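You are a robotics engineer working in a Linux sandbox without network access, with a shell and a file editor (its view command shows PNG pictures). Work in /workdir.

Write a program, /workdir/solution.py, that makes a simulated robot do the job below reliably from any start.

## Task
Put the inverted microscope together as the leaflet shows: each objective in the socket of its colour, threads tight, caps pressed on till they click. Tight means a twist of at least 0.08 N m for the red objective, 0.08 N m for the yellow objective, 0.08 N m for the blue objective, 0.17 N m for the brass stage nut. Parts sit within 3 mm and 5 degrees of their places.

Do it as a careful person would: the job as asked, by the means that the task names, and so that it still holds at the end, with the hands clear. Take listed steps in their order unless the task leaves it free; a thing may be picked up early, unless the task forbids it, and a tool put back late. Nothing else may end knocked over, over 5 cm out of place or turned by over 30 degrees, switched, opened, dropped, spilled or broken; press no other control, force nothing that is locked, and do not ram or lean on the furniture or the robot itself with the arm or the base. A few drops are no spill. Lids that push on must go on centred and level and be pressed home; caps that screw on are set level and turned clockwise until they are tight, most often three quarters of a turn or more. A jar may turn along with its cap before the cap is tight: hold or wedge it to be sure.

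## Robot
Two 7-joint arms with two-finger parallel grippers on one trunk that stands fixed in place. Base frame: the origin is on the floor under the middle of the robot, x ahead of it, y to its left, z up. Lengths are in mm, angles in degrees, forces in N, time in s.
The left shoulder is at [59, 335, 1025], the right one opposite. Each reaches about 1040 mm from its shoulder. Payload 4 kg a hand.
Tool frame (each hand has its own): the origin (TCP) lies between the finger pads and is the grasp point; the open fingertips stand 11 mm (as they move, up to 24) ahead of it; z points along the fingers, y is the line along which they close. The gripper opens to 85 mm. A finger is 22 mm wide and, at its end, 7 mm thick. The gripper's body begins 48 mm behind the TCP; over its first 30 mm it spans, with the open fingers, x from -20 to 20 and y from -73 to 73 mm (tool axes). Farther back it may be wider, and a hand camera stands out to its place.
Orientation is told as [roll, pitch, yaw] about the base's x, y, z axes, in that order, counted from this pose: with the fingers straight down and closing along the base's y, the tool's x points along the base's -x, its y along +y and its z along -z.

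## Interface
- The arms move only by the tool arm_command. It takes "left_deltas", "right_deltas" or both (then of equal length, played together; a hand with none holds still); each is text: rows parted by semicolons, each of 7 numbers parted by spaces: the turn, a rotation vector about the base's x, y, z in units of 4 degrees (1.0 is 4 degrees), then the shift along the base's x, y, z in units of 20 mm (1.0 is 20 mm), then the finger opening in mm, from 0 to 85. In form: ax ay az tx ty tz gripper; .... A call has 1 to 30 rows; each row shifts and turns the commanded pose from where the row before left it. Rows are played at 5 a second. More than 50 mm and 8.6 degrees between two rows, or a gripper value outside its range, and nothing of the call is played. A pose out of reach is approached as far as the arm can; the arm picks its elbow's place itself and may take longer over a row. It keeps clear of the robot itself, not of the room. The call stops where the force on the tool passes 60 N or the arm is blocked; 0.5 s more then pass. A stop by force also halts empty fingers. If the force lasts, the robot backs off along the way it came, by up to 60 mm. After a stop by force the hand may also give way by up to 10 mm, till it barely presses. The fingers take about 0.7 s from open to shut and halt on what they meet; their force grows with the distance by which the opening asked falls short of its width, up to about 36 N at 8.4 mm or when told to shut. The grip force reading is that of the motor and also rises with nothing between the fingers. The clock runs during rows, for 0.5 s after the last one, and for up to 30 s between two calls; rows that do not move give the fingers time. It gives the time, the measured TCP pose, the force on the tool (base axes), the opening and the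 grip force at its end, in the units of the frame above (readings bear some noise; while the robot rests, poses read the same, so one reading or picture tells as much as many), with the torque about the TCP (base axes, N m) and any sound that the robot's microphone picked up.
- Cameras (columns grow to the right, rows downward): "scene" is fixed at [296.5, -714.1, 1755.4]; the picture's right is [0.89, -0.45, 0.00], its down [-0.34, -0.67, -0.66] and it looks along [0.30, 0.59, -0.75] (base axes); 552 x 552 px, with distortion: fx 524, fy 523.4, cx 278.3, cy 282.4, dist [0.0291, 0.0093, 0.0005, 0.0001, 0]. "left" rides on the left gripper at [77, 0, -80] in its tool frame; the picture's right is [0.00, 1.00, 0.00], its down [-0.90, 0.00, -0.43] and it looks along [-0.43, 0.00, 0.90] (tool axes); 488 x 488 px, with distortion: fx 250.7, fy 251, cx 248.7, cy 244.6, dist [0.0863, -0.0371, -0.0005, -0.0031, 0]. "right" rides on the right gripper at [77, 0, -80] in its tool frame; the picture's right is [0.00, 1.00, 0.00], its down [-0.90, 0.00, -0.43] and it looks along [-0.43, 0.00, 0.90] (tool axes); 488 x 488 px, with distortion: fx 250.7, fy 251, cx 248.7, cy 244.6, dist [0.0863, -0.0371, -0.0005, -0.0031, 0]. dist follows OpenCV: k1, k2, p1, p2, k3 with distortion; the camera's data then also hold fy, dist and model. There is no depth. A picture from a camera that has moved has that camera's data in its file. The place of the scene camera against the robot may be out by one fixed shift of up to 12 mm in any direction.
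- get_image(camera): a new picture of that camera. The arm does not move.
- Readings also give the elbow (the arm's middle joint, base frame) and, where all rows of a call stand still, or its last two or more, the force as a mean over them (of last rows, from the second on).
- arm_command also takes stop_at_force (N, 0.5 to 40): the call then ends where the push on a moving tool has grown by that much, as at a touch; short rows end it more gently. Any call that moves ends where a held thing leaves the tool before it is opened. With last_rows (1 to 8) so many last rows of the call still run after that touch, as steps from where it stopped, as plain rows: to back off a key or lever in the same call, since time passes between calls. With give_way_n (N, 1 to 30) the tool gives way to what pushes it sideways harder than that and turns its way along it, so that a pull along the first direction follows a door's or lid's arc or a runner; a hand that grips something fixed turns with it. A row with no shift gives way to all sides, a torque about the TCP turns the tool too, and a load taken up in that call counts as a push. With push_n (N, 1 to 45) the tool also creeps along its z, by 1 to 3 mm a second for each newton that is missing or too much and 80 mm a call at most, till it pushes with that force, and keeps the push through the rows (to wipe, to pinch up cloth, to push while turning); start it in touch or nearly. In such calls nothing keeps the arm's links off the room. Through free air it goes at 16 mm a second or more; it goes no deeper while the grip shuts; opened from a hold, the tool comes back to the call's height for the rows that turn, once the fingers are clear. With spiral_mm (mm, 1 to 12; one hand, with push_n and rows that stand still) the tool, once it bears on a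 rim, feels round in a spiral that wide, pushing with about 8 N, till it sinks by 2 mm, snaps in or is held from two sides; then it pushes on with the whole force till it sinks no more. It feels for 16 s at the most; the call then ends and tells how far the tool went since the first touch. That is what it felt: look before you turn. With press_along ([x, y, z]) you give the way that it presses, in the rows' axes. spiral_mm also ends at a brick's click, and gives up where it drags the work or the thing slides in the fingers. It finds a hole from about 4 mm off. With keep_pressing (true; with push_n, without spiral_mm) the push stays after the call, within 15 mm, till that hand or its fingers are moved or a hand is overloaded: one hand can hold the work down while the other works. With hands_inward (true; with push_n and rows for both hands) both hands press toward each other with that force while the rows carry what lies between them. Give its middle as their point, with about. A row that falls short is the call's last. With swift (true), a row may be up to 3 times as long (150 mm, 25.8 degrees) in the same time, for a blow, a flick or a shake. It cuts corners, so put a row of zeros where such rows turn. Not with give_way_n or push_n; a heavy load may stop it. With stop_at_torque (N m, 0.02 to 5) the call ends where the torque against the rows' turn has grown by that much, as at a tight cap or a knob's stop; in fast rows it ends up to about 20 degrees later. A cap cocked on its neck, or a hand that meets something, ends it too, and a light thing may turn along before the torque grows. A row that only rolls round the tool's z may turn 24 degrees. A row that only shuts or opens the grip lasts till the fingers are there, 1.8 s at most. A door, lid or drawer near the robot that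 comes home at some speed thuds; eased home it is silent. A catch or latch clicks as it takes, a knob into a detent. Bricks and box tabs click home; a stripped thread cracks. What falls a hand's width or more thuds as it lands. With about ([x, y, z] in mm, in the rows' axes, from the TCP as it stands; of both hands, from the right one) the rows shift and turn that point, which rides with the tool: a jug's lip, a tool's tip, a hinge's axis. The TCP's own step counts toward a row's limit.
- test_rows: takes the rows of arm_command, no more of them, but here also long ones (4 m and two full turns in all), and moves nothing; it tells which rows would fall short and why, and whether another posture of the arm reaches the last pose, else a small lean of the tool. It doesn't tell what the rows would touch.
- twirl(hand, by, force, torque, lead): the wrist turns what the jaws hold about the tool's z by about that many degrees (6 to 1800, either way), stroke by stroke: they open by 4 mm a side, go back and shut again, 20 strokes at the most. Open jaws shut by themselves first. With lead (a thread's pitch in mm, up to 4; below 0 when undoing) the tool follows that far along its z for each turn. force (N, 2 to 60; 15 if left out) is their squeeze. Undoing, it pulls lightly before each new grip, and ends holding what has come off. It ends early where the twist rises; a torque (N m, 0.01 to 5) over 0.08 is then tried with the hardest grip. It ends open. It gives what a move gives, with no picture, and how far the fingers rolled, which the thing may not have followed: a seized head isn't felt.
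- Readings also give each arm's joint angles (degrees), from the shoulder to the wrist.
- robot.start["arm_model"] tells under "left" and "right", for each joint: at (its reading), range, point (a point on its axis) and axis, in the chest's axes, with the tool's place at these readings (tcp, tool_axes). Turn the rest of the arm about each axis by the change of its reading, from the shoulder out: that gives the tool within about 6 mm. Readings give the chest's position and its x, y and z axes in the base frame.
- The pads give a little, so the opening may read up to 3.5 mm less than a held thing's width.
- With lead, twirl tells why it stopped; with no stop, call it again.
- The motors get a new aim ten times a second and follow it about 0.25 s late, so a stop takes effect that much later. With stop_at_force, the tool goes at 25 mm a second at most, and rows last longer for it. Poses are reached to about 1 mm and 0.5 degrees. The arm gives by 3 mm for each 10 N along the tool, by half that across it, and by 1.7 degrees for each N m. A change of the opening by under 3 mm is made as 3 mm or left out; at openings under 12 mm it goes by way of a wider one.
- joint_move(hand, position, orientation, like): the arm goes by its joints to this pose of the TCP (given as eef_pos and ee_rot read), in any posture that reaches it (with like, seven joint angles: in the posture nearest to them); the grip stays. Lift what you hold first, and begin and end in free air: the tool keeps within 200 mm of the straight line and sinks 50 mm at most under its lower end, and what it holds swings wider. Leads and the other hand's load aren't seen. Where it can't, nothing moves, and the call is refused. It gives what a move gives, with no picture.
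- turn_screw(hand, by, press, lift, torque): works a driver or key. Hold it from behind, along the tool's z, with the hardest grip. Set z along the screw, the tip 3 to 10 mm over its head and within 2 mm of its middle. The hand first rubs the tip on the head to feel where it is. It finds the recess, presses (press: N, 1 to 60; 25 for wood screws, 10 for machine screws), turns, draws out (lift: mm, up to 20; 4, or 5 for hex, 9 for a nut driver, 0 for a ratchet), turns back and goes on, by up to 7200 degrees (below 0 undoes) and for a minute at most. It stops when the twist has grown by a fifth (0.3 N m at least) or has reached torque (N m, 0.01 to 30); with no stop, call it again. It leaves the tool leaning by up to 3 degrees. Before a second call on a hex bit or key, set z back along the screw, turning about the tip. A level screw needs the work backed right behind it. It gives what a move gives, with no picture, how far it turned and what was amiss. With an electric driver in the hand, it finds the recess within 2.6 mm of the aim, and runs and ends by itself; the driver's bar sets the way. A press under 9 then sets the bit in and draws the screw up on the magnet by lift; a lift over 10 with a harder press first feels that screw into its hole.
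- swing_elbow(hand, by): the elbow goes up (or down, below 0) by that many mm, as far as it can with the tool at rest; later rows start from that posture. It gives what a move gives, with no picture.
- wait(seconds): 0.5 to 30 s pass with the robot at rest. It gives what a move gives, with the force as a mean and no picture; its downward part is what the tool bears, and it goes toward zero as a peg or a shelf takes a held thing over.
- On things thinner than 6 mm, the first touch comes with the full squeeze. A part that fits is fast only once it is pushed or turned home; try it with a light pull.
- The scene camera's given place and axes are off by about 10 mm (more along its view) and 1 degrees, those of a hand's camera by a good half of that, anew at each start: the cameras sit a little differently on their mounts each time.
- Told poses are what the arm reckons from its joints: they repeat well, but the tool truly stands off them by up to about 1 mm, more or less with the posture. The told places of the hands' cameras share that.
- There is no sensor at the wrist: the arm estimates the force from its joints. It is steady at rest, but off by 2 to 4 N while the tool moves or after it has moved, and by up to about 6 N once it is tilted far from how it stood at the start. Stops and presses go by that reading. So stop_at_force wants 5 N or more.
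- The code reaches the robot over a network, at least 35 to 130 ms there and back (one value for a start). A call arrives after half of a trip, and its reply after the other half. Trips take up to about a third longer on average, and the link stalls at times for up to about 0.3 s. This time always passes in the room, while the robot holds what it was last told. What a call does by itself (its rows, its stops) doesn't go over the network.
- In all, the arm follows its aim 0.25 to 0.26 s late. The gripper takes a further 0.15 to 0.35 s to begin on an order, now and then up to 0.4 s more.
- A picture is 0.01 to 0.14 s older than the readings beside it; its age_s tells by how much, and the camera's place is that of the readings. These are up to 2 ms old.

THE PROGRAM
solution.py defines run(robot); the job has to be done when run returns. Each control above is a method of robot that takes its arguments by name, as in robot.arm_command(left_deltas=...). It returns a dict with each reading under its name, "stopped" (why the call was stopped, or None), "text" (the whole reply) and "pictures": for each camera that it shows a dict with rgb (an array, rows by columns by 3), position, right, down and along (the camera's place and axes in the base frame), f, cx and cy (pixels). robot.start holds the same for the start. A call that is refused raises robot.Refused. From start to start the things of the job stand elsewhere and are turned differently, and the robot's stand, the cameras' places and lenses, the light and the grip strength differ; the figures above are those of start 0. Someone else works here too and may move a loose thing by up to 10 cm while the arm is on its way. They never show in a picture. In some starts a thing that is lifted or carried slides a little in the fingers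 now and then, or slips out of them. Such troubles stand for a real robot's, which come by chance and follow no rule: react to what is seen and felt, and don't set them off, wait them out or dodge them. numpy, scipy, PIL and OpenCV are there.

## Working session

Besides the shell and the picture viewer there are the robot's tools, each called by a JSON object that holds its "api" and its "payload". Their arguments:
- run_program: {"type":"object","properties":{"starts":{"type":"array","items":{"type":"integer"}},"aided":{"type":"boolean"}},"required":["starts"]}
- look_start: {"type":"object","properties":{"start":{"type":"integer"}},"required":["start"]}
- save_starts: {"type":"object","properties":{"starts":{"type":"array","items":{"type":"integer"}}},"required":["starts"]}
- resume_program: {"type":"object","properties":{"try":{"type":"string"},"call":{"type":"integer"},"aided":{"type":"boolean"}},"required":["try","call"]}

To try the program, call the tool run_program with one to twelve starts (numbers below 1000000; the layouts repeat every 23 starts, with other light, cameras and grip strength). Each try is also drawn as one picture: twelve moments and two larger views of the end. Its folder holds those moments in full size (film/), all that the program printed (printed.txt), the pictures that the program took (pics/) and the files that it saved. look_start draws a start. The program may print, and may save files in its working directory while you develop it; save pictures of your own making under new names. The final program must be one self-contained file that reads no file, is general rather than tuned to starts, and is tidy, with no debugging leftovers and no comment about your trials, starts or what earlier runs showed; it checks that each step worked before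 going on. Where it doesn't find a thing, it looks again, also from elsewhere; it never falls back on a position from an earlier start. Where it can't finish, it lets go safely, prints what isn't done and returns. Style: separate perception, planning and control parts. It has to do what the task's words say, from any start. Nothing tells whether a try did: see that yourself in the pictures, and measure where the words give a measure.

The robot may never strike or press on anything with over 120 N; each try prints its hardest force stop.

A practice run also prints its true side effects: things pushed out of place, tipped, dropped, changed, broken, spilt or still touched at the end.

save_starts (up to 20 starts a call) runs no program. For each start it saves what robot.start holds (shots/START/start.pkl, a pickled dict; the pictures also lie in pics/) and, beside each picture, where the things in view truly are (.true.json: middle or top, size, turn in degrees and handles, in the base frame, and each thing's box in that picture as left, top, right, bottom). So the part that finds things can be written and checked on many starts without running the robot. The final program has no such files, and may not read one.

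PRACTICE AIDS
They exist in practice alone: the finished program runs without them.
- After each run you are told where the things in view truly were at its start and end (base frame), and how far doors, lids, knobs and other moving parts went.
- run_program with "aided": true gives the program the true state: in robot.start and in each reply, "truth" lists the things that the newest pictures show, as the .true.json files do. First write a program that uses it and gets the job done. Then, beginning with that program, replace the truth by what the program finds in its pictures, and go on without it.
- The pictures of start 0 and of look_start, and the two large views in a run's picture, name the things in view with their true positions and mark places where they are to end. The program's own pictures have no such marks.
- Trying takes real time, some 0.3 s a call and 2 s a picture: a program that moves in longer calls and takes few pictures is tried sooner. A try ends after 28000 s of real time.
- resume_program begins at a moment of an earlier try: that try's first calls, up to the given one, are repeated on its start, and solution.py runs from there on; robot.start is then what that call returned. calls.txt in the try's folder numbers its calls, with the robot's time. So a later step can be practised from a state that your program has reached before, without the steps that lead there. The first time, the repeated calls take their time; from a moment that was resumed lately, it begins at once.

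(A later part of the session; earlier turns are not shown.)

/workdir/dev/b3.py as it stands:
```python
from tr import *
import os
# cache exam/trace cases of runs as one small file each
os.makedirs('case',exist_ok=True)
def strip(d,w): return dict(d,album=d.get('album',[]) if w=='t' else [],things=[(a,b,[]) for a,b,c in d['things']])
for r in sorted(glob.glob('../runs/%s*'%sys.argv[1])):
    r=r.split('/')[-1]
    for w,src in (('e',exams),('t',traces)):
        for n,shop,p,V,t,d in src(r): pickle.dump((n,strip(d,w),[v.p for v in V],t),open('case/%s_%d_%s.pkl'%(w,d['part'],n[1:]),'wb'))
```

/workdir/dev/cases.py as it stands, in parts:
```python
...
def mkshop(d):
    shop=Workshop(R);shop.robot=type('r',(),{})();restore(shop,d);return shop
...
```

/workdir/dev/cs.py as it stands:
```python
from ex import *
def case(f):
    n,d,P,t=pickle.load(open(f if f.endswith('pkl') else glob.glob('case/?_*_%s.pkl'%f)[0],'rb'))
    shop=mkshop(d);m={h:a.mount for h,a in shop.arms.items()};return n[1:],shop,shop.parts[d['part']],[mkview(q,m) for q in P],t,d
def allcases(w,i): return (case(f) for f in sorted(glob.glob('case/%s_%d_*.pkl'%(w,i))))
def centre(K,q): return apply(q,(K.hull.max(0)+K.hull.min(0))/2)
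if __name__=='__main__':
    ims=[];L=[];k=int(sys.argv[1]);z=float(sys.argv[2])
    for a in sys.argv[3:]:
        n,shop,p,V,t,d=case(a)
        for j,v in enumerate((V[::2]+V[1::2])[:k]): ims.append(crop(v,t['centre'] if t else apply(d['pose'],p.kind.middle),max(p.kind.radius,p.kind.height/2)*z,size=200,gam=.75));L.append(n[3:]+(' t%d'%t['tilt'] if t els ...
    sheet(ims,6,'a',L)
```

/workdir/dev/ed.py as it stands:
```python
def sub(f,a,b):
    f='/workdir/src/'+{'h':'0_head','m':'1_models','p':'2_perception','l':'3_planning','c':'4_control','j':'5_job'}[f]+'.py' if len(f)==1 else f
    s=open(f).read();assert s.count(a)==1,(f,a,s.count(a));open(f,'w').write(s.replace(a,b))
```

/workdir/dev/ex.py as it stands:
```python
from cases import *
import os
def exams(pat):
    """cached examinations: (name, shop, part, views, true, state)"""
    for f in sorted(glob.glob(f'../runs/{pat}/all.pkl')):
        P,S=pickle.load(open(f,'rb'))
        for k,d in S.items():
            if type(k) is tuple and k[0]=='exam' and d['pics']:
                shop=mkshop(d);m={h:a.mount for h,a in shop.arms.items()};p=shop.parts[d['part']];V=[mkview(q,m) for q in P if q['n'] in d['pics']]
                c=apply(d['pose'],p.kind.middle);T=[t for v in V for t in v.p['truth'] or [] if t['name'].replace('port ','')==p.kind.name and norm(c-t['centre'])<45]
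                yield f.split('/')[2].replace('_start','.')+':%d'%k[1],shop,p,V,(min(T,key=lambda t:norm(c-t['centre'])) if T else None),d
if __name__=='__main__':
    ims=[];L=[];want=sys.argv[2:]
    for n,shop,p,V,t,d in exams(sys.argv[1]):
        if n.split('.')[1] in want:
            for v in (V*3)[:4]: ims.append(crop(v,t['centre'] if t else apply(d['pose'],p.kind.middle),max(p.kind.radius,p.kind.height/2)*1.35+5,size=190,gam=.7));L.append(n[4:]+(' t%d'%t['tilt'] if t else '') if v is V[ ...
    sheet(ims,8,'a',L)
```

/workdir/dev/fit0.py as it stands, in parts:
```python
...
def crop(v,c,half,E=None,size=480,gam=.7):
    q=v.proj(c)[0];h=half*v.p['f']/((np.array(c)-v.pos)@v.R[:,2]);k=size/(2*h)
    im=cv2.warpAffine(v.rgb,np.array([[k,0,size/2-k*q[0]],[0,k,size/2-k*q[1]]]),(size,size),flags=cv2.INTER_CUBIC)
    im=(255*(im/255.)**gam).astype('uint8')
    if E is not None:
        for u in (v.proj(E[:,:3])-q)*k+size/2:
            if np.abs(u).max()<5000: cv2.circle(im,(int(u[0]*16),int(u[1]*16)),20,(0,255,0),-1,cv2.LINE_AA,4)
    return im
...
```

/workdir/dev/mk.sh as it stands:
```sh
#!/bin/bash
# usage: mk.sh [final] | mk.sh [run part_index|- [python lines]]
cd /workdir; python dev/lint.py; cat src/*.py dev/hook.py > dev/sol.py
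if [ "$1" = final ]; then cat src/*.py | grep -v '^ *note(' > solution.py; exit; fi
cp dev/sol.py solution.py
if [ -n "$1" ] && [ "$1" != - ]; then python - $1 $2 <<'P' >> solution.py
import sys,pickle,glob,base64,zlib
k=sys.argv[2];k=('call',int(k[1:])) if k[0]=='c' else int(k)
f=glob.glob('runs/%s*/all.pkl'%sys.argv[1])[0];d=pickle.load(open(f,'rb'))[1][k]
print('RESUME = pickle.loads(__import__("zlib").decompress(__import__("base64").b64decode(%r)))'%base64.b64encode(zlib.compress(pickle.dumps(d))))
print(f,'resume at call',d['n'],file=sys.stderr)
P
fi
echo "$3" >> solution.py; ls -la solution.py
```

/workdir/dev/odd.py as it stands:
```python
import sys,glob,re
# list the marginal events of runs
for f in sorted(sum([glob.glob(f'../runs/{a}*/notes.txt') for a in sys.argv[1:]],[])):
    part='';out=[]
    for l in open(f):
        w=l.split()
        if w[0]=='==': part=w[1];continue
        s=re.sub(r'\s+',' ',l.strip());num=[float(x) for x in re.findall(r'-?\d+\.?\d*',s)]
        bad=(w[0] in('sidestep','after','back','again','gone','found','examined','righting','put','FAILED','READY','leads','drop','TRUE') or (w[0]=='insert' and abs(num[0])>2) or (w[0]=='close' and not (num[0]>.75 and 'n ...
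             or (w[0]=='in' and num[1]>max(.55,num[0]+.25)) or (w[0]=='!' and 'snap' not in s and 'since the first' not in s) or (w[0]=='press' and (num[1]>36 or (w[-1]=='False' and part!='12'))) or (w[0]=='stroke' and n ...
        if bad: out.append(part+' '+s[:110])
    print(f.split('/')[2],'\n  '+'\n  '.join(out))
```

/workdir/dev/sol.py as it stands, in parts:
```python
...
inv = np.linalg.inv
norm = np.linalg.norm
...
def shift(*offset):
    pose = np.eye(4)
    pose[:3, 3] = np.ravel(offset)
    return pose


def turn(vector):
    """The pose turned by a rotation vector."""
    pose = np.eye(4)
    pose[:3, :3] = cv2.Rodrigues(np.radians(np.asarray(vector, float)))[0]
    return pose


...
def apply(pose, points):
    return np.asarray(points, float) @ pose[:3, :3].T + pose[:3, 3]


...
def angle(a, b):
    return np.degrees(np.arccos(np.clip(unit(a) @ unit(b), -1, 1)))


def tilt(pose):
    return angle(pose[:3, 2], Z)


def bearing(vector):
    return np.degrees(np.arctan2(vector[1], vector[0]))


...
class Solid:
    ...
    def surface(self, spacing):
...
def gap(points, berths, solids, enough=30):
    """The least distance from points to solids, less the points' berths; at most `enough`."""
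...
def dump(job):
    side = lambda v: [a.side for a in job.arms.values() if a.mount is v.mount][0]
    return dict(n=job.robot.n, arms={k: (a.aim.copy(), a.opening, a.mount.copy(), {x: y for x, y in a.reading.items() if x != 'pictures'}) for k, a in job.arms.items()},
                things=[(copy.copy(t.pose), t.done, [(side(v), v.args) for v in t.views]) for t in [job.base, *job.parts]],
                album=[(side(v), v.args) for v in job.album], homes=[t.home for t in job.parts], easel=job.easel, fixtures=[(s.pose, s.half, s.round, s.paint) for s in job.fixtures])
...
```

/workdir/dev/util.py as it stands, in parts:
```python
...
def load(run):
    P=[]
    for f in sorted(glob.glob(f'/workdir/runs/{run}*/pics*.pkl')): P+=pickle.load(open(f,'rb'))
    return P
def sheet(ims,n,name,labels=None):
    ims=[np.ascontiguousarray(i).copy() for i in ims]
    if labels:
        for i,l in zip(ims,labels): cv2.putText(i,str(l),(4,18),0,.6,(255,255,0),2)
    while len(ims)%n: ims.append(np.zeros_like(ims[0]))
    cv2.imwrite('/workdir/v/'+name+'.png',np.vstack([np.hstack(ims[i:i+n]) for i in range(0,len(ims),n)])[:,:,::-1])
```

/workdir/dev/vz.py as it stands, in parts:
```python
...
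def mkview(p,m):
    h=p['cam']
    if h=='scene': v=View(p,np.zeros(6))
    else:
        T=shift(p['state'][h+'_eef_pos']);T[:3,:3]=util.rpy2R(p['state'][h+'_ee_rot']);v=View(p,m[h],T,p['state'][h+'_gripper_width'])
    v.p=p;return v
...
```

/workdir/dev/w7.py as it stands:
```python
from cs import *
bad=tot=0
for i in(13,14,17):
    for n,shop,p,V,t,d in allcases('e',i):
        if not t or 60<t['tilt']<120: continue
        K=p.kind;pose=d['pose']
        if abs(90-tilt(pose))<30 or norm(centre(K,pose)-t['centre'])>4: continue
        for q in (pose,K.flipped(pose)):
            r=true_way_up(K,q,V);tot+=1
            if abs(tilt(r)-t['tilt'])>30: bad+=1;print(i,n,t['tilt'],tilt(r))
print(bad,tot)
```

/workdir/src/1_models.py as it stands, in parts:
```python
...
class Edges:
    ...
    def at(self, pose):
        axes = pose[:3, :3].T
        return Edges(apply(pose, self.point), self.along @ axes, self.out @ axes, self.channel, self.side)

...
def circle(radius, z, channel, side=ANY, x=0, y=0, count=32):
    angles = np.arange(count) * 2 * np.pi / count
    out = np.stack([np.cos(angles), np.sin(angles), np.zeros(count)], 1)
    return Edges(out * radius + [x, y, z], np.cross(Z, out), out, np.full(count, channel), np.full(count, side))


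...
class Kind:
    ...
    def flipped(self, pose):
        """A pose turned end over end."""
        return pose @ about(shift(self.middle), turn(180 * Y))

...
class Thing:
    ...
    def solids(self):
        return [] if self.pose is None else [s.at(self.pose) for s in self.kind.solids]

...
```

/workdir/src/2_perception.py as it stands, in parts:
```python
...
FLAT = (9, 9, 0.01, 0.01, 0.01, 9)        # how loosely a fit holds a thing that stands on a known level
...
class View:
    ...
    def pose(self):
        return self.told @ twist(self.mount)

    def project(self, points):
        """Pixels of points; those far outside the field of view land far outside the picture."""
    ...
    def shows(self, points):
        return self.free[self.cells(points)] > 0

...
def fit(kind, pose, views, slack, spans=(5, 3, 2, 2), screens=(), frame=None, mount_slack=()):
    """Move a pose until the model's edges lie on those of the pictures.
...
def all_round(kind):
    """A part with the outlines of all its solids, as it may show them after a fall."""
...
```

```bash
cd /workdir/dev; cat > w9.py <<'E'
from cs import *
R=np.arange(8,15.1,.25);D=[];cnt={}
for n,shop,p,V,t,d in allcases('e',17):
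    K=p.kind;pose=d['pose']
    if abs(90-tilt(pose))<60 or d['merit']<.5: continue
    if n.startswith('33'): y=tilt(pose)>90 or n.split(':')[0] in('33.8','33.5')
    elif t: y=t['tilt']>90
    else: continue
    k=(n.split(':')[0],y);cnt[k]=cnt.get(k,0)+1
    if cnt[k]>1: continue
    if tilt(pose)>90: pose=K.flipped(pose)
    for v in V:
        q=fit(all_round(K),pose,[v],FLAT,(2,2));e=v.pose[:3,3]-q[:3,3]-K.height*Z;q=q@turn((bearing(-e)-bearing(q[:,0]))*Z);P=[v.project(circle(r,K.height,0,count=72).at(q).point) for r in R]
        D.append((n,y,angle(e,Z),norm(e),np.log(cv2.remap(v.rgb.sum(2,dtype='float32')+3,np.float32(P),None,cv2.INTER_LINEAR))))
pickle.dump((R,D),open('faces3.pkl','wb'))
y=np.array([d[1] for d in D]);A=np.array([d[2] for d in D]);L=np.array([d[4] for d in D]);print(len(y),y.sum());out=[]
for a,b,c in itertools.combinations(range(len(R)),3):
    if a%2 or R[c]<13.5: continue
    g=np.minimum(L[:,a],L[:,c])-L[:,b]
    for nm,f in (('all',np.maximum(g,-.1).mean(-1)),('far',g[:,np.r_[-12:13]].mean(-1))):
        th=np.sort(f);err=[((f[y]>t).mean()+(f[~y]<=t).mean()) for t in th];k=int(np.argmin(err))
        out.append((err[k],nm,R[a],R[b],R[c],th[k].round(3),np.percentile(f[y],[50,90,100]),np.percentile(f[~y],[5,20,50])))
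out.sort(key=lambda o:o[0])
for o in out[:5]+[o for o in out if o[1]=='all'][:5]: print('%.2f'%o[0],*o[1:])
E
python w9.py; python odd.py 034 2>&1 | cut -c1-200 | head -70
```

```text
157 67
0.17 all 8.5 11.5 14.5 0.111 [0.04 0.09 0.11] [0.01 0.12 0.18]
0.17 all 8.0 11.75 14.75 0.143 [0.06 0.12 0.17] [0.02 0.16 0.24]
0.17 all 8.0 11.75 15.0 0.144 [0.05 0.11 0.17] [0.01 0.16 0.23]
0.17 all 8.5 11.75 14.25 0.135 [0.05 0.11 0.16] [0.01 0.15 0.22]
0.17 all 8.5 11.75 14.5 0.135 [0.05 0.11 0.16] [0.01 0.15 0.22]
0.17 all 8.5 11.5 14.5 0.111 [0.04 0.09 0.11] [0.01 0.12 0.18]
0.17 all 8.0 11.75 14.75 0.143 [0.06 0.12 0.17] [0.02 0.16 0.24]
0.17 all 8.0 11.75 15.0 0.144 [0.05 0.11 0.17] [0.01 0.16 0.23]
0.17 all 8.5 11.75 14.25 0.135 [0.05 0.11 0.16] [0.01 0.15 0.22]
0.17 all 8.5 11.75 14.5 0.135 [0.05 0.11 0.16] [0.01 0.15 0.22]
Traceback (most recent call last):
  File "/workdir/dev/odd.py", line 10, in <module>
    or (w[0]=='in' and num[1]>max(.55,num[0]+.25)) or (w[0]=='!' and 'snap' not in s and 'since the first' not in s) or (w[0]=='press' and (num[1]>36 or (w[-1]=='False' and part!='12'))) or (w[0]=='st
                       ~~~^^^
IndexError: list index out of range
```

```bash
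cd /workdir/dev; python - <<'E'
import pickle,numpy as np
np.set_printoptions(precision=3,suppress=True,linewidth=200)
R,D=pickle.load(open('faces3.pkl','rb'));ix=lambda r:int((r-8)*4)
for a,b,c in((8.5,11.5,14.5),(8.5,11.75,14.5),(14.5,11.75,14.5),(8,11.25,14.5)):
  G={}
  for n,y,A,dist,L in D: G.setdefault((n,y),[]).append(np.maximum(np.minimum(L[ix(a)],L[ix(c)])-L[ix(b)],-.1).mean())
  for q in(.5,.7): print(a,b,c,q,np.sort([np.quantile(v,q) for k,v in G.items() if k[1]])[-4:],np.sort([np.quantile(v,q) for k,v in G.items() if not k[1]])[:5])
E
sed -i "s/(w\[0\]=='in' and/(w[:2]==['in','hand'] and/" odd.py; python odd.py 034 2>&1 | cut -c1-900 | head -40; awk '/^== 15/{p=1} /^== 16/{p=0} p' ../runs/034_start65/notes.txt | cut -c1-110 | head -50
```

```text
8.5 11.5 14.5 0.5 [0.039 0.045 0.048 0.059] [0.128 0.133 0.139 0.14  0.145]
8.5 11.5 14.5 0.7 [0.064 0.066 0.07  0.079] [0.143 0.143 0.145 0.165 0.173]
8.5 11.75 14.5 0.5 [0.055 0.057 0.063 0.069] [0.148 0.169 0.179 0.184 0.185]
8.5 11.75 14.5 0.7 [0.082 0.082 0.095 0.124] [0.169 0.182 0.183 0.203 0.212]
14.5 11.75 14.5 0.5 [0.085 0.088 0.211 0.276] [0.266 0.282 0.324 0.331 0.358]
14.5 11.75 14.5 0.7 [0.153 0.167 0.232 0.306] [0.294 0.309 0.361 0.368 0.407]
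8 11.25 14.5 0.5 [0.027 0.036 0.049 0.056] [0.124 0.127 0.138 0.14  0.144]
8 11.25 14.5 0.7 [0.055 0.055 0.058 0.064] [0.127 0.142 0.143 0.147 0.164]
034_start65 
   found binocular head 0.84 [661.63 -24.19 900. ]
   found red cap 0.81 [ 541.27 -149.72 900. ]
  4 sidestep [5.66 5.66 2. ]
  8 ! 399 {'heard': 'thud', 'stopped in row 17 (left hand)': 'the held thing left the tool; the commanded pose is 
  8 back out the left arm was stopped: stopped in row 17 (left hand): the held thing left the tool; the commanded 
  8 found pink culture dish 1.00 [704.84 395.21 900.01]
  8 examined pink culture dish 5 0.86 [704.99 395.49 900. ] 0.00
  9 close look 0.74 [661.9 -24.15 900. ] [-0.14 0.56]
  9 insert 8.02 [-0.23 -0.82]
  9 after spiral 0.18 [-0.48 0.58]
  11 ! 495 {'heard': 'thud', 'stopped in row 14 (right hand)': 'the held thing left the tool; the commanded pose is
  11 back out the right arm was stopped: stopped in row 14 (right hand): the held thing left the tool; the commande
  11 gone red cap [ 542.61 -148.83 900. ]
  11 found red cap 0.84 [ 536.15 -161.26 899.98]
  11 examined red cap 5 0.90 [ 536.83 -161.74 900. ] 0.00
  11 leads (0.13, [568.0, -136.0, 915.0]) (0.78, [555.0, -118.0, 915.0]) (0.78, [555.0, -118.0, 915.0]) (0.24, [502
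  11 examined eyepiece 5 0.70 [ 555.34 -118.13 915.4 ] 90.00
  11 righting right 31.00 21.56 -42.00 48.00 [601.45 -86.95 900. ] 0.00
  11 put down [-0.48 0.38 0.08]
  11 examined eyepiece 5 0.77 [601.35 -86.85 900. ] 0.00
  15 insert 55.89 [-0.52 0.06]
  15 insert 56.29 [ 2.92 -0.47]
  15 insert 56.22 [1.41 1.65]
  15 insert 55.62 [-1.32 1.67]
  15 insert 55.72 [-1.57 -0.13]
  15 insert 55.95 [ 0.09 -0.98]
  15 insert 55.89 [ 1.67 -1. ]
  15 insert 55.81 [3.62 0.15]
  15 insert 56.01 [2.1 2.34]
  15 insert 55.87 [0.42 1.99]
  15 insert 55.87 [1.06 2.36]
  15 insert 55.42 [-2.25 2.16]
  15 insert 55.42 [-1.05 -0.81]
  15 insert 55.29 [-1.79 -1.82]
  15 insert 55.49 [-0.15 -2.29]
  15 insert 55.56 [ 2.54 -2.37]
  15 insert 55.41 [ 1.66 -2.18]
  15 insert 55.59 [4.86 0.27]
  15 insert 55.54 [-4.03 0.64]
== 15 lamp pillar call 686 t 1638.4
   step at call 686
   plan right 60.00 36.28 4.39 0 8.57 5.20
   close look 0.99 [864.51   4.31 904.  ] [-0.39  0.04]
   width 38.10 28.7
   in hand 0.18 0.37 [-0.23  0.   -1.88] [ 0.   -0.11 -0.  ]
   insert 55.89 [-0.52  0.06]
   insert 56.29 [ 2.92 -0.47]
   insert 56.22 [1.41 1.65]
   insert 55.62 [-1.32  1.67]
   insert 55.72 [-1.57 -0.13]
   insert 55.95 [ 0.09 -0.98]
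   insert 55.89 [ 1.67 -1.  ]
   insert 55.81 [3.62 0.15]
   insert 56.01 [2.1  2.34]
   insert 55.87 [0.42 1.99]
   insert 55.87 [1.06 2.36]
   insert 55.42 [-2.25  2.16]
   insert 55.42 [-1.05 -0.81]
   insert 55.29 [-1.79 -1.82]
   insert 55.49 [-0.15 -2.29]
   insert 55.56 [ 2.54 -2.37]
   insert 55.41 [ 1.66 -2.18]
   insert 55.59 [4.86 0.27]
   insert 55.54 [-4.03  0.64]
   insert 55.89 [ 7.51 -0.7 ]
   insert 55.14 [-5.75  0.3 ]
   insert 37.59 [ 5.2 -0.8]
      ! 823 {'the right tool went since the first touch': [-3.9, -0.7, -32.4], 'stopped in row 2 (right hand)'
   after spiral 5.24 [1.8  1.52]
   insert 39.37 [-5.11  0.01]
      ! 827 {'the right tool went since the first touch': [2.3, 3.5, -7.5], 'stopped in row 2 (right hand)': '
   after spiral 30.83 [-6.18 -0.18]
   insert 42.22 [8.78 0.  ]
   insert 55.79 [-6.21 -0.14]
   back out  it does not go in
   put down [ 0.4   2.53 56.1 ]
      ! 841 {'the right tool went since the first touch': [3.0, -1.1, 0.0]}
   easel 82.65 [12.5  0. ] -8
   trace lamp pillar 894
   leads (0.42, [880.0, 7.0, 910.0]) (0.41, [892.0, -6.0, 910.0]) (0.24, [580.0, 99.0, 1096.0]) (0.3, [457.0, 
   examined lamp pillar 5 0.68 [875.73  11.7  956.16] 67.55
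     exam 905
   in all 0.77
   step at call 905
   righting right 38.00 9.51 19.54 6.20 [743.93 -39.84 909.74] 54.20
   width 39.60 28.1
   put down [-0.37  0.1  53.09]
      ! 912 {'the right tool went since the first touch': [-1.6, -0.5, -52.4]}
   examined lamp pillar 5 0.83 [739.54 -43.37 909.73] 54.20
```

```bash
cd /workdir/dev; PYTHONPATH=. python - <<'E'
from ed import sub
sub('m','''# where only that tells its top: a radius in it, one on its rim, and its least shade''','''# where only that tells its top: its least shade, at a radius between two others''')
sub('m','(15, 16, 0.036)','(0.036, 16, 15, 16)')
sub('m','(11.75, 14.5, 0.2)','(0.105, 8.5, 11.75, 14.5)')
sub('p','''"""How much darker than its rim the top of a part is where it should have its recess."""''','''"""How much darker the top of a part is where it should have its recess than beside that."""''')
sub('p','kind.recess[:2]]','kind.recess[1:]]')
sub('p','''    recess, rim = np.log(cv2.remap(light, np.float32(rings), None, cv2.INTER_LINEAR, borderMode=cv2.BORDER_REPLICATE))
    return np.maximum(rim - recess, -0.1).mean()''','''    levels = np.log(cv2.remap(light, np.float32(rings), None, cv2.INTER_LINEAR, borderMode=cv2.BORDER_REPLICATE))
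    return np.maximum(levels[1:].min(0) - levels[0], -0.1).mean()''')
sub('p','kind.recess[2] else','kind.recess[0] else')
sub('m','(0.036, 16, 15, 16)','(0.036, 15, 16)')
sub('m','(0.105, 8.5, 11.75, 14.5)','(0.105, 11.75, 8.5, 14.5)')
sub('m','its least shade, at a radius between two others','its least shade, its radius, and radii beside it')
E
./mk.sh - - "LIMIT=5400"; python w7.py; python odd.py 034 2>&1 | cut -c1-130 | grep -v "15 insert 5\|back out" | tail -n +36 | head -90
```

```text
-rw-r--r-- 1 agent agent 114986 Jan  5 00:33 solution.py
13 20.6:794 139 42.11003298049851
13 20.6:794 139 42.11003298049851
2 160
  5 insert -2.75 [0.15 0.23]
  7 insert 4.52 [0.41 0.2 ]
  7 after spiral -0.98 [-0.59 -1.05]
  15 insert 47.98 [ 1.04 -0.14]
  15 insert 47.96 [ 1.41 -0.01]
034_start70 
   found red cap 0.82 [ 568.26 -160.92 900.01]
  9 ! 411 {'stopped in row 6 (left hand)': 'the held thing left the tool; the commanded pose is now the measured o
  9 found binocular head 0.90 [556.05 -59.76 899.99]
  9 examined binocular head 5 0.59 [555.77 -60.19 900. ] 0.00
  9 ! 451 {'stopped in row 5 (right hand)': 'the held thing left the tool; the commanded pose is now the measured 
  9 found binocular head 0.90 [552.15 -61.26 899.99]
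  9 examined binocular head 5 0.60 [552.44 -62.08 900. ] 0.00
  14 ! 603 {'stopped in row 6 (right hand)': 'the held thing left the tool; the commanded pose is now the measured 
  14 found grey eyecup 0.97 [ 559.41 -374.04 900. ]
  14 examined grey eyecup 5 0.84 [ 559.85 -374.64 900. ] 0.00
  15 in hand 0.47 1.00 [0.21 0. 0.31] [ 0. 0.16 -0. ]
034_start71 
  3 stroke 264.63 37.33
034_start72 
   found binocular head 0.84 [ 554.34 -163.82 899.99]
  5 stroke 2153.66 35.57
  6 in hand 0.22 0.58 [0.87 0. 0.12] [ 0. -2.51 -0. ]
  6 stroke 1704.50 35.76
  6 stroke 2127.37 36.17
  8 found pink culture dish 1.00 [855.49 261.64 900.02]
  8 examined pink culture dish 5 0.81 [855.52 262.03 900. ] 0.00
  8 inspect 0.61 [ 0. 0.42 -0. ]
  11 in hand 0.64 0.96 [-0.27 0. -0.45] [ 0. -0.75 0. ]
  13 press -3.19 19.52 False
  16 inspect 0.64 [-0.32 0.14 -0. ]
  17 in hand 0.73 1.00 [0.59 0. 0.27] [ 0. 1.88 -0. ]
034_start73 
  3 stroke 1057.60 32.10
  4 in hand 0.66 0.97 [ 0.11 0. -0.52] [ 0. -0.23 -0. ]
  5 stroke 316.17 34.25
  5 stroke 405.73 35.33
  8 in hand 0.59 0.94 [-1.46 0. 2.39] [ 0. 0.46 -0. ]
  8 insert -2.81 [-0.07 0.46]
034_start74 
  4 sidestep [ 0. 16. 2.]
  4 in hand 0.56 0.96 [-0.17 0. -0.39] [ 0. -0.01 -0. ]
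  5 found brass stage nut 1.00 [493.31 524.99 900.02]
  5 examined brass stage nut 5 0.76 [493.55 524.84 900. ] 0.00
  5 ! 268 {'stopped in row 6 (left hand)': 'the held thing left the tool; the commanded pose is now the measured o
  5 found brass stage nut 0.75 [466.39 576.25 900.02]
  5 examined brass stage nut 5 0.77 [466.13 577.99 916. ] 180.00
  5 righting left 25.00 44.03 -18.00 72.00 [518.5 579.11 912.42] 90.00
  5 put down [-0.41 -0.59 1.37]
  5 examined brass stage nut 5 0.66 [517.05 578.33 912.42] 90.00
  5 righting left 25.00 23.64 -24.00 66.00 [522.6 571.05 900. ] 0.00
  5 put down [0.5 0.02 0.57]
  5 examined brass stage nut 5 0.79 [522.93 571.16 900. ] 0.00
  7 ! 491 {'stopped in row 5 (left hand)': 'the held thing left the tool; the commanded pose is now the measured o
  7 found blue dish ring 0.92 [681.39 568.39 900.03]
  7 examined blue dish ring 5 0.89 [681.68 567.95 900. ] 0.00
```

```bash
cd /workdir/dev; python - <<'E'
from cs import *
for r in('034_start74','034_start65'):
    P,S=pickle.load(open(f'../runs/{r}/all.pkl','rb'));shop=mkshop(S[4]);p=shop.parts[4]
    skin=np.vstack([s.surface(6) for s in p.solids]);col=np.vstack([skin+h*Z for h in np.linspace(2,24,6)])
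    print(p.pose[:3,3],apply(inv(shop.base.pose),p.pose[:3,3]),bearing(p.pose[:,0])-bearing(shop.base.pose[:,0]))
    for t in [shop.base,*shop.parts]:
        if t is not p:
            for i,s in enumerate(t.solids):
                if gap(col,0,[s])<6: print(r,t.kind.name,i,gap(col,0,[s]),gap(skin,0,[s]))
    if r.endswith('74'):
        m={h:a.mount for h,a in shop.arms.items()};V=[mkview(q,m) for q in P if q['cam']=='left' and q['n']<=S[4]['n']+3]
        c=apply(shop.base.pose,(111,114,20));V=sorted([v for v in V if v.shows(c[None])[0]],key=lambda v:norm(v.pose[:3,3]-apply(shop.base.pose,(111,200,150))))[:3]
        sheet([crop(v,c,70,solids=[shop.base.solids[6]]) for v in V],3,'a',['']*3)
E
```

```text
[595.57 349.61 914.23] [-25.23 195.09  14.2 ] -0.946550427497427
034_start74 microscope base 4 3.343770944212679 3.4394308856210785
034_start74 microscope base 5 -9.36930679587843 1.867202732689666
[608.78 354.77 914.19] [-24.25 207.2   14.21] 4.3305093864254545
034_start65 microscope base 5 -1.257344931341862 1.8020362707612723
```

```bash
cd /workdir/dev; PYTHONPATH=. python - <<'E'
from ed import sub
sub('c','''    tilt in the fingers, so it is lifted and tried again a little to the side.
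    """
    axis, short, entry, travel = goal[:3, 2], norm(held[:3, 3]) < 100, kind.entry, kind.travel

    def proud():
        return (arm.pose @ held - goal)[:3, 3] @ axis - travel
''','''    tilt in the fingers, so it is lifted and tried again a little to the side. An early landing on
    the rim of a deep socket tells how far the part has slid down in the fingers.
    """
    axis, short, entry, travel, slid = goal[:3, 2], norm(held[:3, 3]) < 100, kind.entry, kind.travel, 0

    def proud():
        return (arm.pose @ held - goal)[:3, 3] @ axis - travel - slid
''')
sub('c','goal @ shift(*aside, entry + 4), held)','goal @ shift(*aside, entry + slid + 4), held)')
sub('c','''        if proud() > 2 and (short''','''        if entry > 15 and proud() > entry + 1.5:
            slid = min(slid + proud() - entry, 8)
        if proud() > 2 and (short''')
E
./mk.sh - - "LIMIT=5400"; python b3.py 034; rm ../runs/033*/all.pkl
```

```text
-rw-r--r-- 1 agent agent 115210 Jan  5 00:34 solution.py
```

{"api": "run_program", "payload": {"starts": [75,76,77,78,79,80,81]}}

```text
start 75: the program ran to its end; ended at 1546 s after 661 calls; force stops 0; side effects: none; picture: runs/035_start75/film.png
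truly, at the start (base frame, mm): stage plate middle [596.0, 386.0, 925.0], turned -86.0 degrees; blue dish ring middle [585.0, 561.0, 908.0], turned -60.0 degrees; pink culture dish middle [684.0, 527.0, 906.0], turned -73.0 degrees; binocular head middle [530.0, -29.0, 941.0], turned -83.0 degrees; eyepiece middle [599.0, -125.0, 926.0], turned -104.0 degrees; eyepiece middle [598.0, -203.0, 926.0], turned -102.0 degrees; lamp pillar middle [697.0, -33.0, 994.0], turned -80.0 degrees; condenser middle [747.0, -127.0, 928.0], turned -116.0 degrees; green filter middle [644.0, -308.0, 906.0], turned -83.0 degrees; red objective middle [488.0, 397.0, 923.0], turned -80.0 degrees; yellow objective middle [497.0, 348.0, 927.0], turned -80.0 degrees; blue objective middle [480.0, 447.0, 931.0], turned -80.0 degrees; black socket stopper middle [506.0, 299.0, 916.0], turned -80.0 degrees; brass stage nut middle [564.0, 645.0, 908.0], turned -58.0 degrees; brass stage nut middle [462.0, 562.0, 908.0], turned -96.0 degrees; grey eyecup middle [521.0, -210.0, 908.0], turned -69.0 degrees
truly, at the end (base frame, mm): stage plate middle [665.0, 173.0, 1039.0], turned -84.0 degrees; blue dish ring middle [665.0, 173.0, 1039.0], turned -90.0 degrees; pink culture dish middle [665.0, 174.0, 1049.0], turned -102.0 degrees; binocular head middle [510.0, 157.0, 1037.0], turned -84.0 degrees; eyepiece middle [479.0, 123.0, 1071.0], turned -77.0 degrees; eyepiece middle [472.0, 185.0, 1071.0], turned -84.0 degrees; lamp pillar middle [709.0, 178.0, 1054.0], turned -84.0 degrees; condenser middle [664.0, 173.0, 1133.0], turned -106.0 degrees; black socket stopper middle [600.0, 166.0, 982.0], turned -80.0 degrees; brass stage nut middle [673.0, 104.0, 1044.0], turned -57.0 degrees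; brass stage nut middle [658.0, 243.0, 1044.0], turned -120.0 degrees; grey eyecup middle [455.0, 183.0, 1092.0], turned -79.0 degrees; grey eyecup middle [461.0, 121.0, 1092.0], turned -65.0 degrees; red port cap middle [537.0, 160.0, 1056.0], turned -47.0 degrees; lamp house middle [664.0, 173.0, 1181.0], turned -51.0 degrees; lens holder middle [493.0, 373.0, 905.0], turned -80.0 degrees
The microscope is assembled.

start 76: the program ran to its end; ended at 1703 s after 722 calls; force stops 0; side effects: none; picture: runs/035_start76/film.png
truly, at the start (base frame, mm): stage plate middle [631.0, 387.0, 925.0], turned -88.0 degrees; blue dish ring middle [733.0, 556.0, 908.0], turned -117.0 degrees; pink culture dish middle [722.0, 479.0, 906.0], turned -78.0 degrees; binocular head middle [555.0, -26.0, 941.0], turned -113.0 degrees; eyepiece middle [625.0, -135.0, 926.0], turned -81.0 degrees; eyepiece middle [626.0, -209.0, 926.0], turned -96.0 degrees; lamp pillar middle [718.0, -42.0, 994.0], turned -83.0 degrees; condenser middle [758.0, -146.0, 928.0], turned -95.0 degrees; green filter middle [667.0, -290.0, 906.0], turned -123.0 degrees; red objective middle [518.0, 357.0, 923.0], turned -98.0 degrees; yellow objective middle [512.0, 307.0, 927.0], turned -98.0 degrees; blue objective middle [525.0, 406.0, 931.0], turned -98.0 degrees; black socket stopper middle [505.0, 258.0, 916.0], turned -98.0 degrees; brass stage nut middle [452.0, 559.0, 908.0], turned -77.0 degrees; brass stage nut middle [573.0, 538.0, 908.0], turned -96.0 degrees; grey eyecup middle [554.0, -236.0, 908.0], turned -81.0 degrees
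truly, at the end (base frame, mm): stage plate middle [674.0, 147.0, 1039.0], turned -86.0 degrees; binocular head middle [519.0, 137.0, 1037.0], turned -86.0 degrees; eyepiece middle [487.0, 103.0, 1071.0], turned -68.0 degrees; eyepiece middle [482.0, 165.0, 1071.0], turned -74.0 degrees; lamp pillar middle [718.0, 151.0, 1054.0], turned -86.0 degrees; condenser middle [673.0, 147.0, 1133.0], turned -95.0 degrees; green filter middle [672.0, 146.0, 1164.0], turned -103.0 degrees; black socket stopper middle [609.0, 143.0, 982.0], turned -78.0 degrees; brass stage nut middle [670.0, 217.0, 1044.0], turned -86.0 degrees; brass stage nut middle [680.0, 78.0, 1044.0], turned -93.0 degrees; grey eyecup middle [464.0, 164.0, 1092.0], turned -67.0 degrees; grey eyecup middle [469.0, 102.0, 1092.0], turned 138.0 degrees; red port cap middle [545.0, 139.0, 1056.0], turned -98.0 degrees; lamp house middle [672.0, 147.0, 1181.0], turned -73.0 degrees; lens holder middle [515.0, 332.0, 905.0], turned -98.0 degrees; stage rest middle [631.0, 387.0, 907.0], turned -88.0 degrees
grey eyecup: the fingers did not close on it
grey eyecup: the right arm was stopped: stopped in row 13 (right hand): the held thing left the tool; the commanded pose is now the measured one
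The microscope is assembled.

start 77: the program ran to its end; ended at 1629 s after 697 calls; force stops 0; side effects: none; picture: runs/035_start77/film.png
truly, at the start (base frame, mm): stage plate middle [634.0, 309.0, 925.0], turned -92.0 degrees; blue dish ring middle [657.0, 484.0, 908.0], turned -98.0 degrees; pink culture dish middle [738.0, 348.0, 906.0], turned -63.0 degrees; binocular head middle [527.0, -56.0, 941.0], turned -82.0 degrees; eyepiece middle [556.0, -150.0, 926.0], turned -77.0 degrees; eyepiece middle [581.0, -260.0, 926.0], turned -70.0 degrees; lamp pillar middle [765.0, -120.0, 994.0], turned -96.0 degrees; condenser middle [622.0, -146.0, 928.0], turned -81.0 degrees; green filter middle [652.0, -386.0, 906.0], turned -102.0 degrees; red objective middle [532.0, 350.0, 923.0], turned -89.0 degrees; yellow objective middle [533.0, 300.0, 927.0], turned -89.0 degrees; blue objective middle [531.0, 400.0, 931.0], turned -89.0 degrees; black socket stopper middle [534.0, 250.0, 916.0], turned -89.0 degrees; brass stage nut middle [522.0, 463.0, 908.0], turned -94.0 degrees; brass stage nut middle [546.0, 523.0, 908.0], turned -90.0 degrees; grey eyecup middle [522.0, -280.0, 908.0], turned -82.0 degrees
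truly, at the end (base frame, mm): stage plate middle [682.0, 92.0, 1039.0], turned -89.0 degrees; blue dish ring middle [682.0, 92.0, 1039.0], turned -128.0 degrees; pink culture dish middle [682.0, 91.0, 1049.0], turned -78.0 degrees; binocular head middle [526.0, 90.0, 1037.0], turned -89.0 degrees; eyepiece middle [491.0, 120.0, 1071.0], turned -73.0 degrees; lamp pillar middle [725.0, 92.0, 1054.0], turned -89.0 degrees; condenser middle [680.0, 91.0, 1133.0], turned -72.0 degrees; green filter middle [680.0, 91.0, 1164.0], turned -117.0 degrees; red objective middle [649.0, 124.0, 989.0], turned -86.0 degrees; black socket stopper middle [616.0, 90.0, 982.0], turned -109.0 degrees; brass stage nut middle [681.0, 161.0, 1044.0], turned -128.0 degrees; brass stage nut middle [683.0, 21.0, 1044.0], turned -97.0 degrees; grey eyecup middle [473.0, 120.0, 1092.0], turned -67.0 degrees; red port cap middle [553.0, 90.0, 1056.0], turned -74.0 degrees; lamp house middle [680.0, 91.0, 1181.0], turned -91.0 degrees; lens holder middle [532.0, 325.0, 905.0], turned -89.0 degrees
red objective: the left arm was stopped: stopped in row 6 (left hand): the held thing left the tool; the commanded pose is now the measured one
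green filter: the right arm was stopped: stopped in row 20 (right hand): the held thing left the tool; the commanded pose is now the measured one
The microscope is assembled.

start 78: the program ran to its end; ended at 1566 s after 695 calls; force stops 0; side effects: none; picture: runs/035_start78/film.png
truly, at the start (base frame, mm): stage plate middle [665.0, 333.0, 925.0], turned -77.0 degrees; blue dish ring middle [718.0, 524.0, 908.0], turned -106.0 degrees; pink culture dish middle [800.0, 386.0, 906.0], turned -104.0 degrees; binocular head middle [623.0, -84.0, 941.0], turned -94.0 degrees; eyepiece middle [642.0, -199.0, 926.0], turned -83.0 degrees; eyepiece middle [650.0, -261.0, 926.0], turned -91.0 degrees; lamp pillar middle [821.0, -92.0, 994.0], turned -75.0 degrees; condenser middle [715.0, -200.0, 928.0], turned -88.0 degrees; green filter middle [625.0, -314.0, 906.0], turned -78.0 degrees; red objective middle [542.0, 358.0, 923.0], turned -85.0 degrees; yellow objective middle [547.0, 308.0, 927.0], turned -85.0 degrees; blue objective middle [538.0, 408.0, 931.0], turned -85.0 degrees; black socket stopper middle [551.0, 258.0, 916.0], turned -85.0 degrees; brass stage nut middle [542.0, 484.0, 908.0], turned -94.0 degrees; brass stage nut middle [646.0, 545.0, 908.0], turned -75.0 degrees; grey eyecup middle [570.0, -245.0, 908.0], turned -75.0 degrees
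truly, at the end (base frame, mm): stage plate middle [719.0, 122.0, 1039.0], turned -88.0 degrees; blue dish ring middle [720.0, 122.0, 1039.0], turned -136.0 degrees; pink culture dish middle [720.0, 121.0, 1049.0], turned -123.0 degrees; binocular head middle [564.0, 116.0, 1037.0], turned -88.0 degrees; eyepiece middle [527.0, 146.0, 1071.0], turned -88.0 degrees; eyepiece middle [530.0, 84.0, 1071.0], turned -81.0 degrees; lamp pillar middle [763.0, 124.0, 1054.0], turned -88.0 degrees; condenser middle [718.0, 122.0, 1133.0], turned -68.0 degrees; red objective middle [685.0, 154.0, 989.0], turned -81.0 degrees; blue objective middle [688.0, 88.0, 997.0], turned -83.0 degrees; black socket stopper middle [653.0, 119.0, 982.0], turned -85.0 degrees; brass stage nut middle [716.0, 192.0, 1044.0], turned -111.0 degrees; brass stage nut middle [722.0, 52.0, 1044.0], turned -85.0 degrees; grey eyecup middle [510.0, 145.0, 1092.0], turned -55.0 degrees; grey eyecup middle [512.0, 83.0, 1092.0], turned -98.0 degrees; red port cap middle [590.0, 117.0, 1056.0], turned -83.0 degrees
The microscope is assembled.

start 79: the program ran to its end; ended at 1595 s after 671 calls; force stops 0; side effects: none; picture: runs/035_start79/film.png
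truly, at the start (base frame, mm): stage plate middle [581.0, 460.0, 925.0], turned -79.0 degrees; blue dish ring middle [626.0, 617.0, 908.0], turned -93.0 degrees; pink culture dish middle [686.0, 501.0, 906.0], turned -115.0 degrees; binocular head middle [586.0, 37.0, 941.0], turned -95.0 degrees; eyepiece middle [597.0, -56.0, 926.0], turned -90.0 degrees; eyepiece middle [672.0, -93.0, 926.0], turned -103.0 degrees; lamp pillar middle [736.0, 58.0, 994.0], turned -87.0 degrees; condenser middle [765.0, -75.0, 928.0], turned -100.0 degrees; green filter middle [608.0, -123.0, 906.0], turned -107.0 degrees; red objective middle [437.0, 459.0, 923.0], turned -83.0 degrees; yellow objective middle [444.0, 409.0, 927.0], turned -83.0 degrees; blue objective middle [431.0, 509.0, 931.0], turned -83.0 degrees; black socket stopper middle [450.0, 360.0, 916.0], turned -83.0 degrees; brass stage nut middle [402.0, 590.0, 908.0], turned -68.0 degrees; brass stage nut middle [516.0, 621.0, 908.0], turned -47.0 degrees; grey eyecup middle [551.0, -161.0, 908.0], turned -81.0 degrees
truly, at the end (base frame, mm): stage plate middle [658.0, 226.0, 1039.0], turned -81.0 degrees; blue dish ring middle [658.0, 227.0, 1039.0], turned -123.0 degrees; pink culture dish middle [658.0, 227.0, 1049.0], turned -135.0 degrees; binocular head middle [504.0, 201.0, 1037.0], turned -81.0 degrees; eyepiece middle [465.0, 226.0, 1071.0], turned -80.0 degrees; eyepiece middle [475.0, 165.0, 1071.0], turned -91.0 degrees; lamp pillar middle [701.0, 233.0, 1054.0], turned -81.0 degrees; condenser middle [656.0, 226.0, 1133.0], turned -80.0 degrees; black socket stopper middle [593.0, 215.0, 982.0], turned -114.0 degrees; brass stage nut middle [647.0, 295.0, 1044.0], turned -90.0 degrees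; brass stage nut middle [669.0, 157.0, 1044.0], turned -57.0 degrees; grey eyecup middle [447.0, 223.0, 1092.0], turned -67.0 degrees; grey eyecup middle [457.0, 162.0, 1092.0], turned -35.0 degrees; red port cap middle [530.0, 206.0, 1056.0], turned -74.0 degrees; lamp house middle [656.0, 226.0, 1181.0], turned -30.0 degrees; lens holder middle [441.0, 434.0, 905.0], turned -83.0 degrees
brass stage nut: the left arm was stopped: stopped in row 5 (left hand): the held thing left the tool; the commanded pose is now the measured one
The microscope is assembled.

start 80: the program ran to its end; ended at 1704 s after 750 calls; force stops 0; side effects: none; picture: runs/035_start80/film.png
truly, at the start (base frame, mm): stage plate middle [606.0, 407.0, 925.0], turned -78.0 degrees; blue dish ring middle [642.0, 581.0, 908.0], turned -53.0 degrees; pink culture dish middle [701.0, 476.0, 906.0], turned -46.0 degrees; binocular head middle [606.0, -28.0, 941.0], turned -72.0 degrees; eyepiece middle [606.0, -134.0, 926.0], turned -82.0 degrees; eyepiece middle [625.0, -210.0, 926.0], turned -108.0 degrees; lamp pillar middle [766.0, 3.0, 994.0], turned -88.0 degrees; condenser middle [765.0, -106.0, 928.0], turned -70.0 degrees; green filter middle [692.0, -291.0, 906.0], turned -102.0 degrees; red objective middle [493.0, 403.0, 923.0], turned -86.0 degrees; yellow objective middle [496.0, 354.0, 927.0], turned -86.0 degrees; blue objective middle [490.0, 453.0, 931.0], turned -86.0 degrees; black socket stopper middle [499.0, 304.0, 916.0], turned -86.0 degrees; brass stage nut middle [480.0, 543.0, 908.0], turned -76.0 degrees; brass stage nut middle [566.0, 578.0, 908.0], turned -93.0 degrees; grey eyecup middle [565.0, -196.0, 908.0], turned -76.0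 degrees
truly, at the end (base frame, mm): stage plate middle [681.0, 176.0, 1039.0], turned -83.0 degrees; blue dish ring middle [681.0, 177.0, 1039.0], turned 154.0 degrees; pink culture dish middle [680.0, 177.0, 1049.0], turned -66.0 degrees; binocular head middle [525.0, 158.0, 1037.0], turned -83.0 degrees; eyepiece middle [487.0, 185.0, 1071.0], turned -66.0 degrees; eyepiece middle [494.0, 123.0, 1071.0], turned -94.0 degrees; lamp pillar middle [723.0, 182.0, 1054.0], turned -83.0 degrees; condenser middle [679.0, 177.0, 1133.0], turned -70.0 degrees; black socket stopper middle [615.0, 168.0, 982.0], turned -107.0 degrees; brass stage nut middle [672.0, 246.0, 1044.0], turned -96.0 degrees; brass stage nut middle [689.0, 107.0, 1044.0], turned -93.0 degrees; grey eyecup middle [469.0, 183.0, 1092.0], turned -63.0 degrees; grey eyecup middle [477.0, 121.0, 1092.0], turned -77.0 degrees; red port cap middle [552.0, 161.0, 1056.0], turned -67.0 degrees; lamp house middle [678.0, 177.0, 1181.0], turned -89.0 degrees; lens holder middle [495.0, 379.0, 905.0], turned -86.0 degrees
blue dish ring: it does not sit in its place
The microscope is assembled.

start 81: the program ran to its end; ended at 1604 s after 699 calls; force stops 0; side effects: none; picture: runs/035_start81/film.png
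truly, at the start (base frame, mm): stage plate middle [581.0, 435.0, 925.0], turned -77.0 degrees; blue dish ring middle [677.0, 629.0, 908.0], turned -84.0 degrees; pink culture dish middle [681.0, 515.0, 906.0], turned -63.0 degrees; binocular head middle [589.0, 18.0, 941.0], turned -82.0 degrees; eyepiece middle [692.0, -114.0, 926.0], turned -102.0 degrees; eyepiece middle [614.0, -173.0, 926.0], turned -76.0 degrees; lamp pillar middle [726.0, 4.0, 994.0], turned -82.0 degrees; condenser middle [771.0, -141.0, 928.0], turned -106.0 degrees; green filter middle [630.0, -272.0, 906.0], turned -66.0 degrees; red objective middle [462.0, 405.0, 923.0], turned -73.0 degrees; yellow objective middle [476.0, 357.0, 927.0], turned -73.0 degrees; blue objective middle [447.0, 452.0, 931.0], turned -73.0 degrees; black socket stopper middle [491.0, 309.0, 916.0], turned -73.0 degrees; brass stage nut middle [557.0, 586.0, 908.0], turned -109.0 degrees; brass stage nut middle [493.0, 617.0, 908.0], turned -67.0 degrees; grey eyecup middle [549.0, -198.0, 908.0], turned -79.0 degrees
truly, at the end (base frame, mm): stage plate middle [666.0, 195.0, 1039.0], turned -82.0 degrees; blue dish ring middle [666.0, 195.0, 1039.0], turned -113.0 degrees; pink culture dish middle [665.0, 196.0, 1049.0], turned -86.0 degrees; binocular head middle [512.0, 173.0, 1037.0], turned -82.0 degrees; eyepiece middle [481.0, 138.0, 1071.0], turned -89.0 degrees; eyepiece middle [473.0, 199.0, 1071.0], turned -61.0 degrees; lamp pillar middle [709.0, 201.0, 1054.0], turned -82.0 degrees; condenser middle [664.0, 195.0, 1133.0], turned -96.0 degrees; red objective middle [629.0, 223.0, 989.0], turned -153.0 degrees; blue objective middle [638.0, 158.0, 997.0], turned -79.0 degrees; black socket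 stopper middle [601.0, 186.0, 982.0], turned -73.0 degrees; brass stage nut middle [656.0, 264.0, 1044.0], turned -138.0 degrees; brass stage nut middle [676.0, 126.0, 1044.0], turned -70.0 degrees; grey eyecup middle [455.0, 196.0, 1092.0], turned -77.0 degrees; grey eyecup middle [464.0, 135.0, 1092.0], turned -73.0 degrees; red port cap middle [538.0, 177.0, 1056.0], turned -80.0 degrees
blue objective: the left arm was stopped: stopped in row 5 (left hand): the held thing left the tool; the commanded pose is now the measured one
The microscope is assembled.
```

```bash
cd /workdir && python dev/odd.py 035 2>&1 | tail -60; grep shades runs/035_start77/notes.txt | head; cat dev/mk.sh
```

```text
   shades [255 181  43 155 191]
#!/bin/bash
# usage: mk.sh [final] | mk.sh [run part_index|- [python lines]]
cd /workdir; python dev/lint.py; cat src/*.py dev/hook.py > dev/sol.py
if [ "$1" = final ]; then cat src/*.py | grep -v '^ *note(' > solution.py; exit; fi
cp dev/sol.py solution.py
if [ -n "$1" ] && [ "$1" != - ]; then python - $1 $2 <<'P' >> solution.py
import sys,pickle,glob,base64,zlib
k=sys.argv[2];k=('call',int(k[1:])) if k[0]=='c' else int(k)
f=glob.glob('runs/%s*/all.pkl'%sys.argv[1])[0];d=pickle.load(open(f,'rb'))[1][k]
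print('RESUME = pickle.loads(__import__("zlib").decompress(__import__("base64").b64decode(%r)))'%base64.b64encode(zlib.compress(pickle.dumps(d))))
print(f,'resume at call',d['n'],file=sys.stderr)
P
fi
echo "$3" >> solution.py; ls -la solution.py
```

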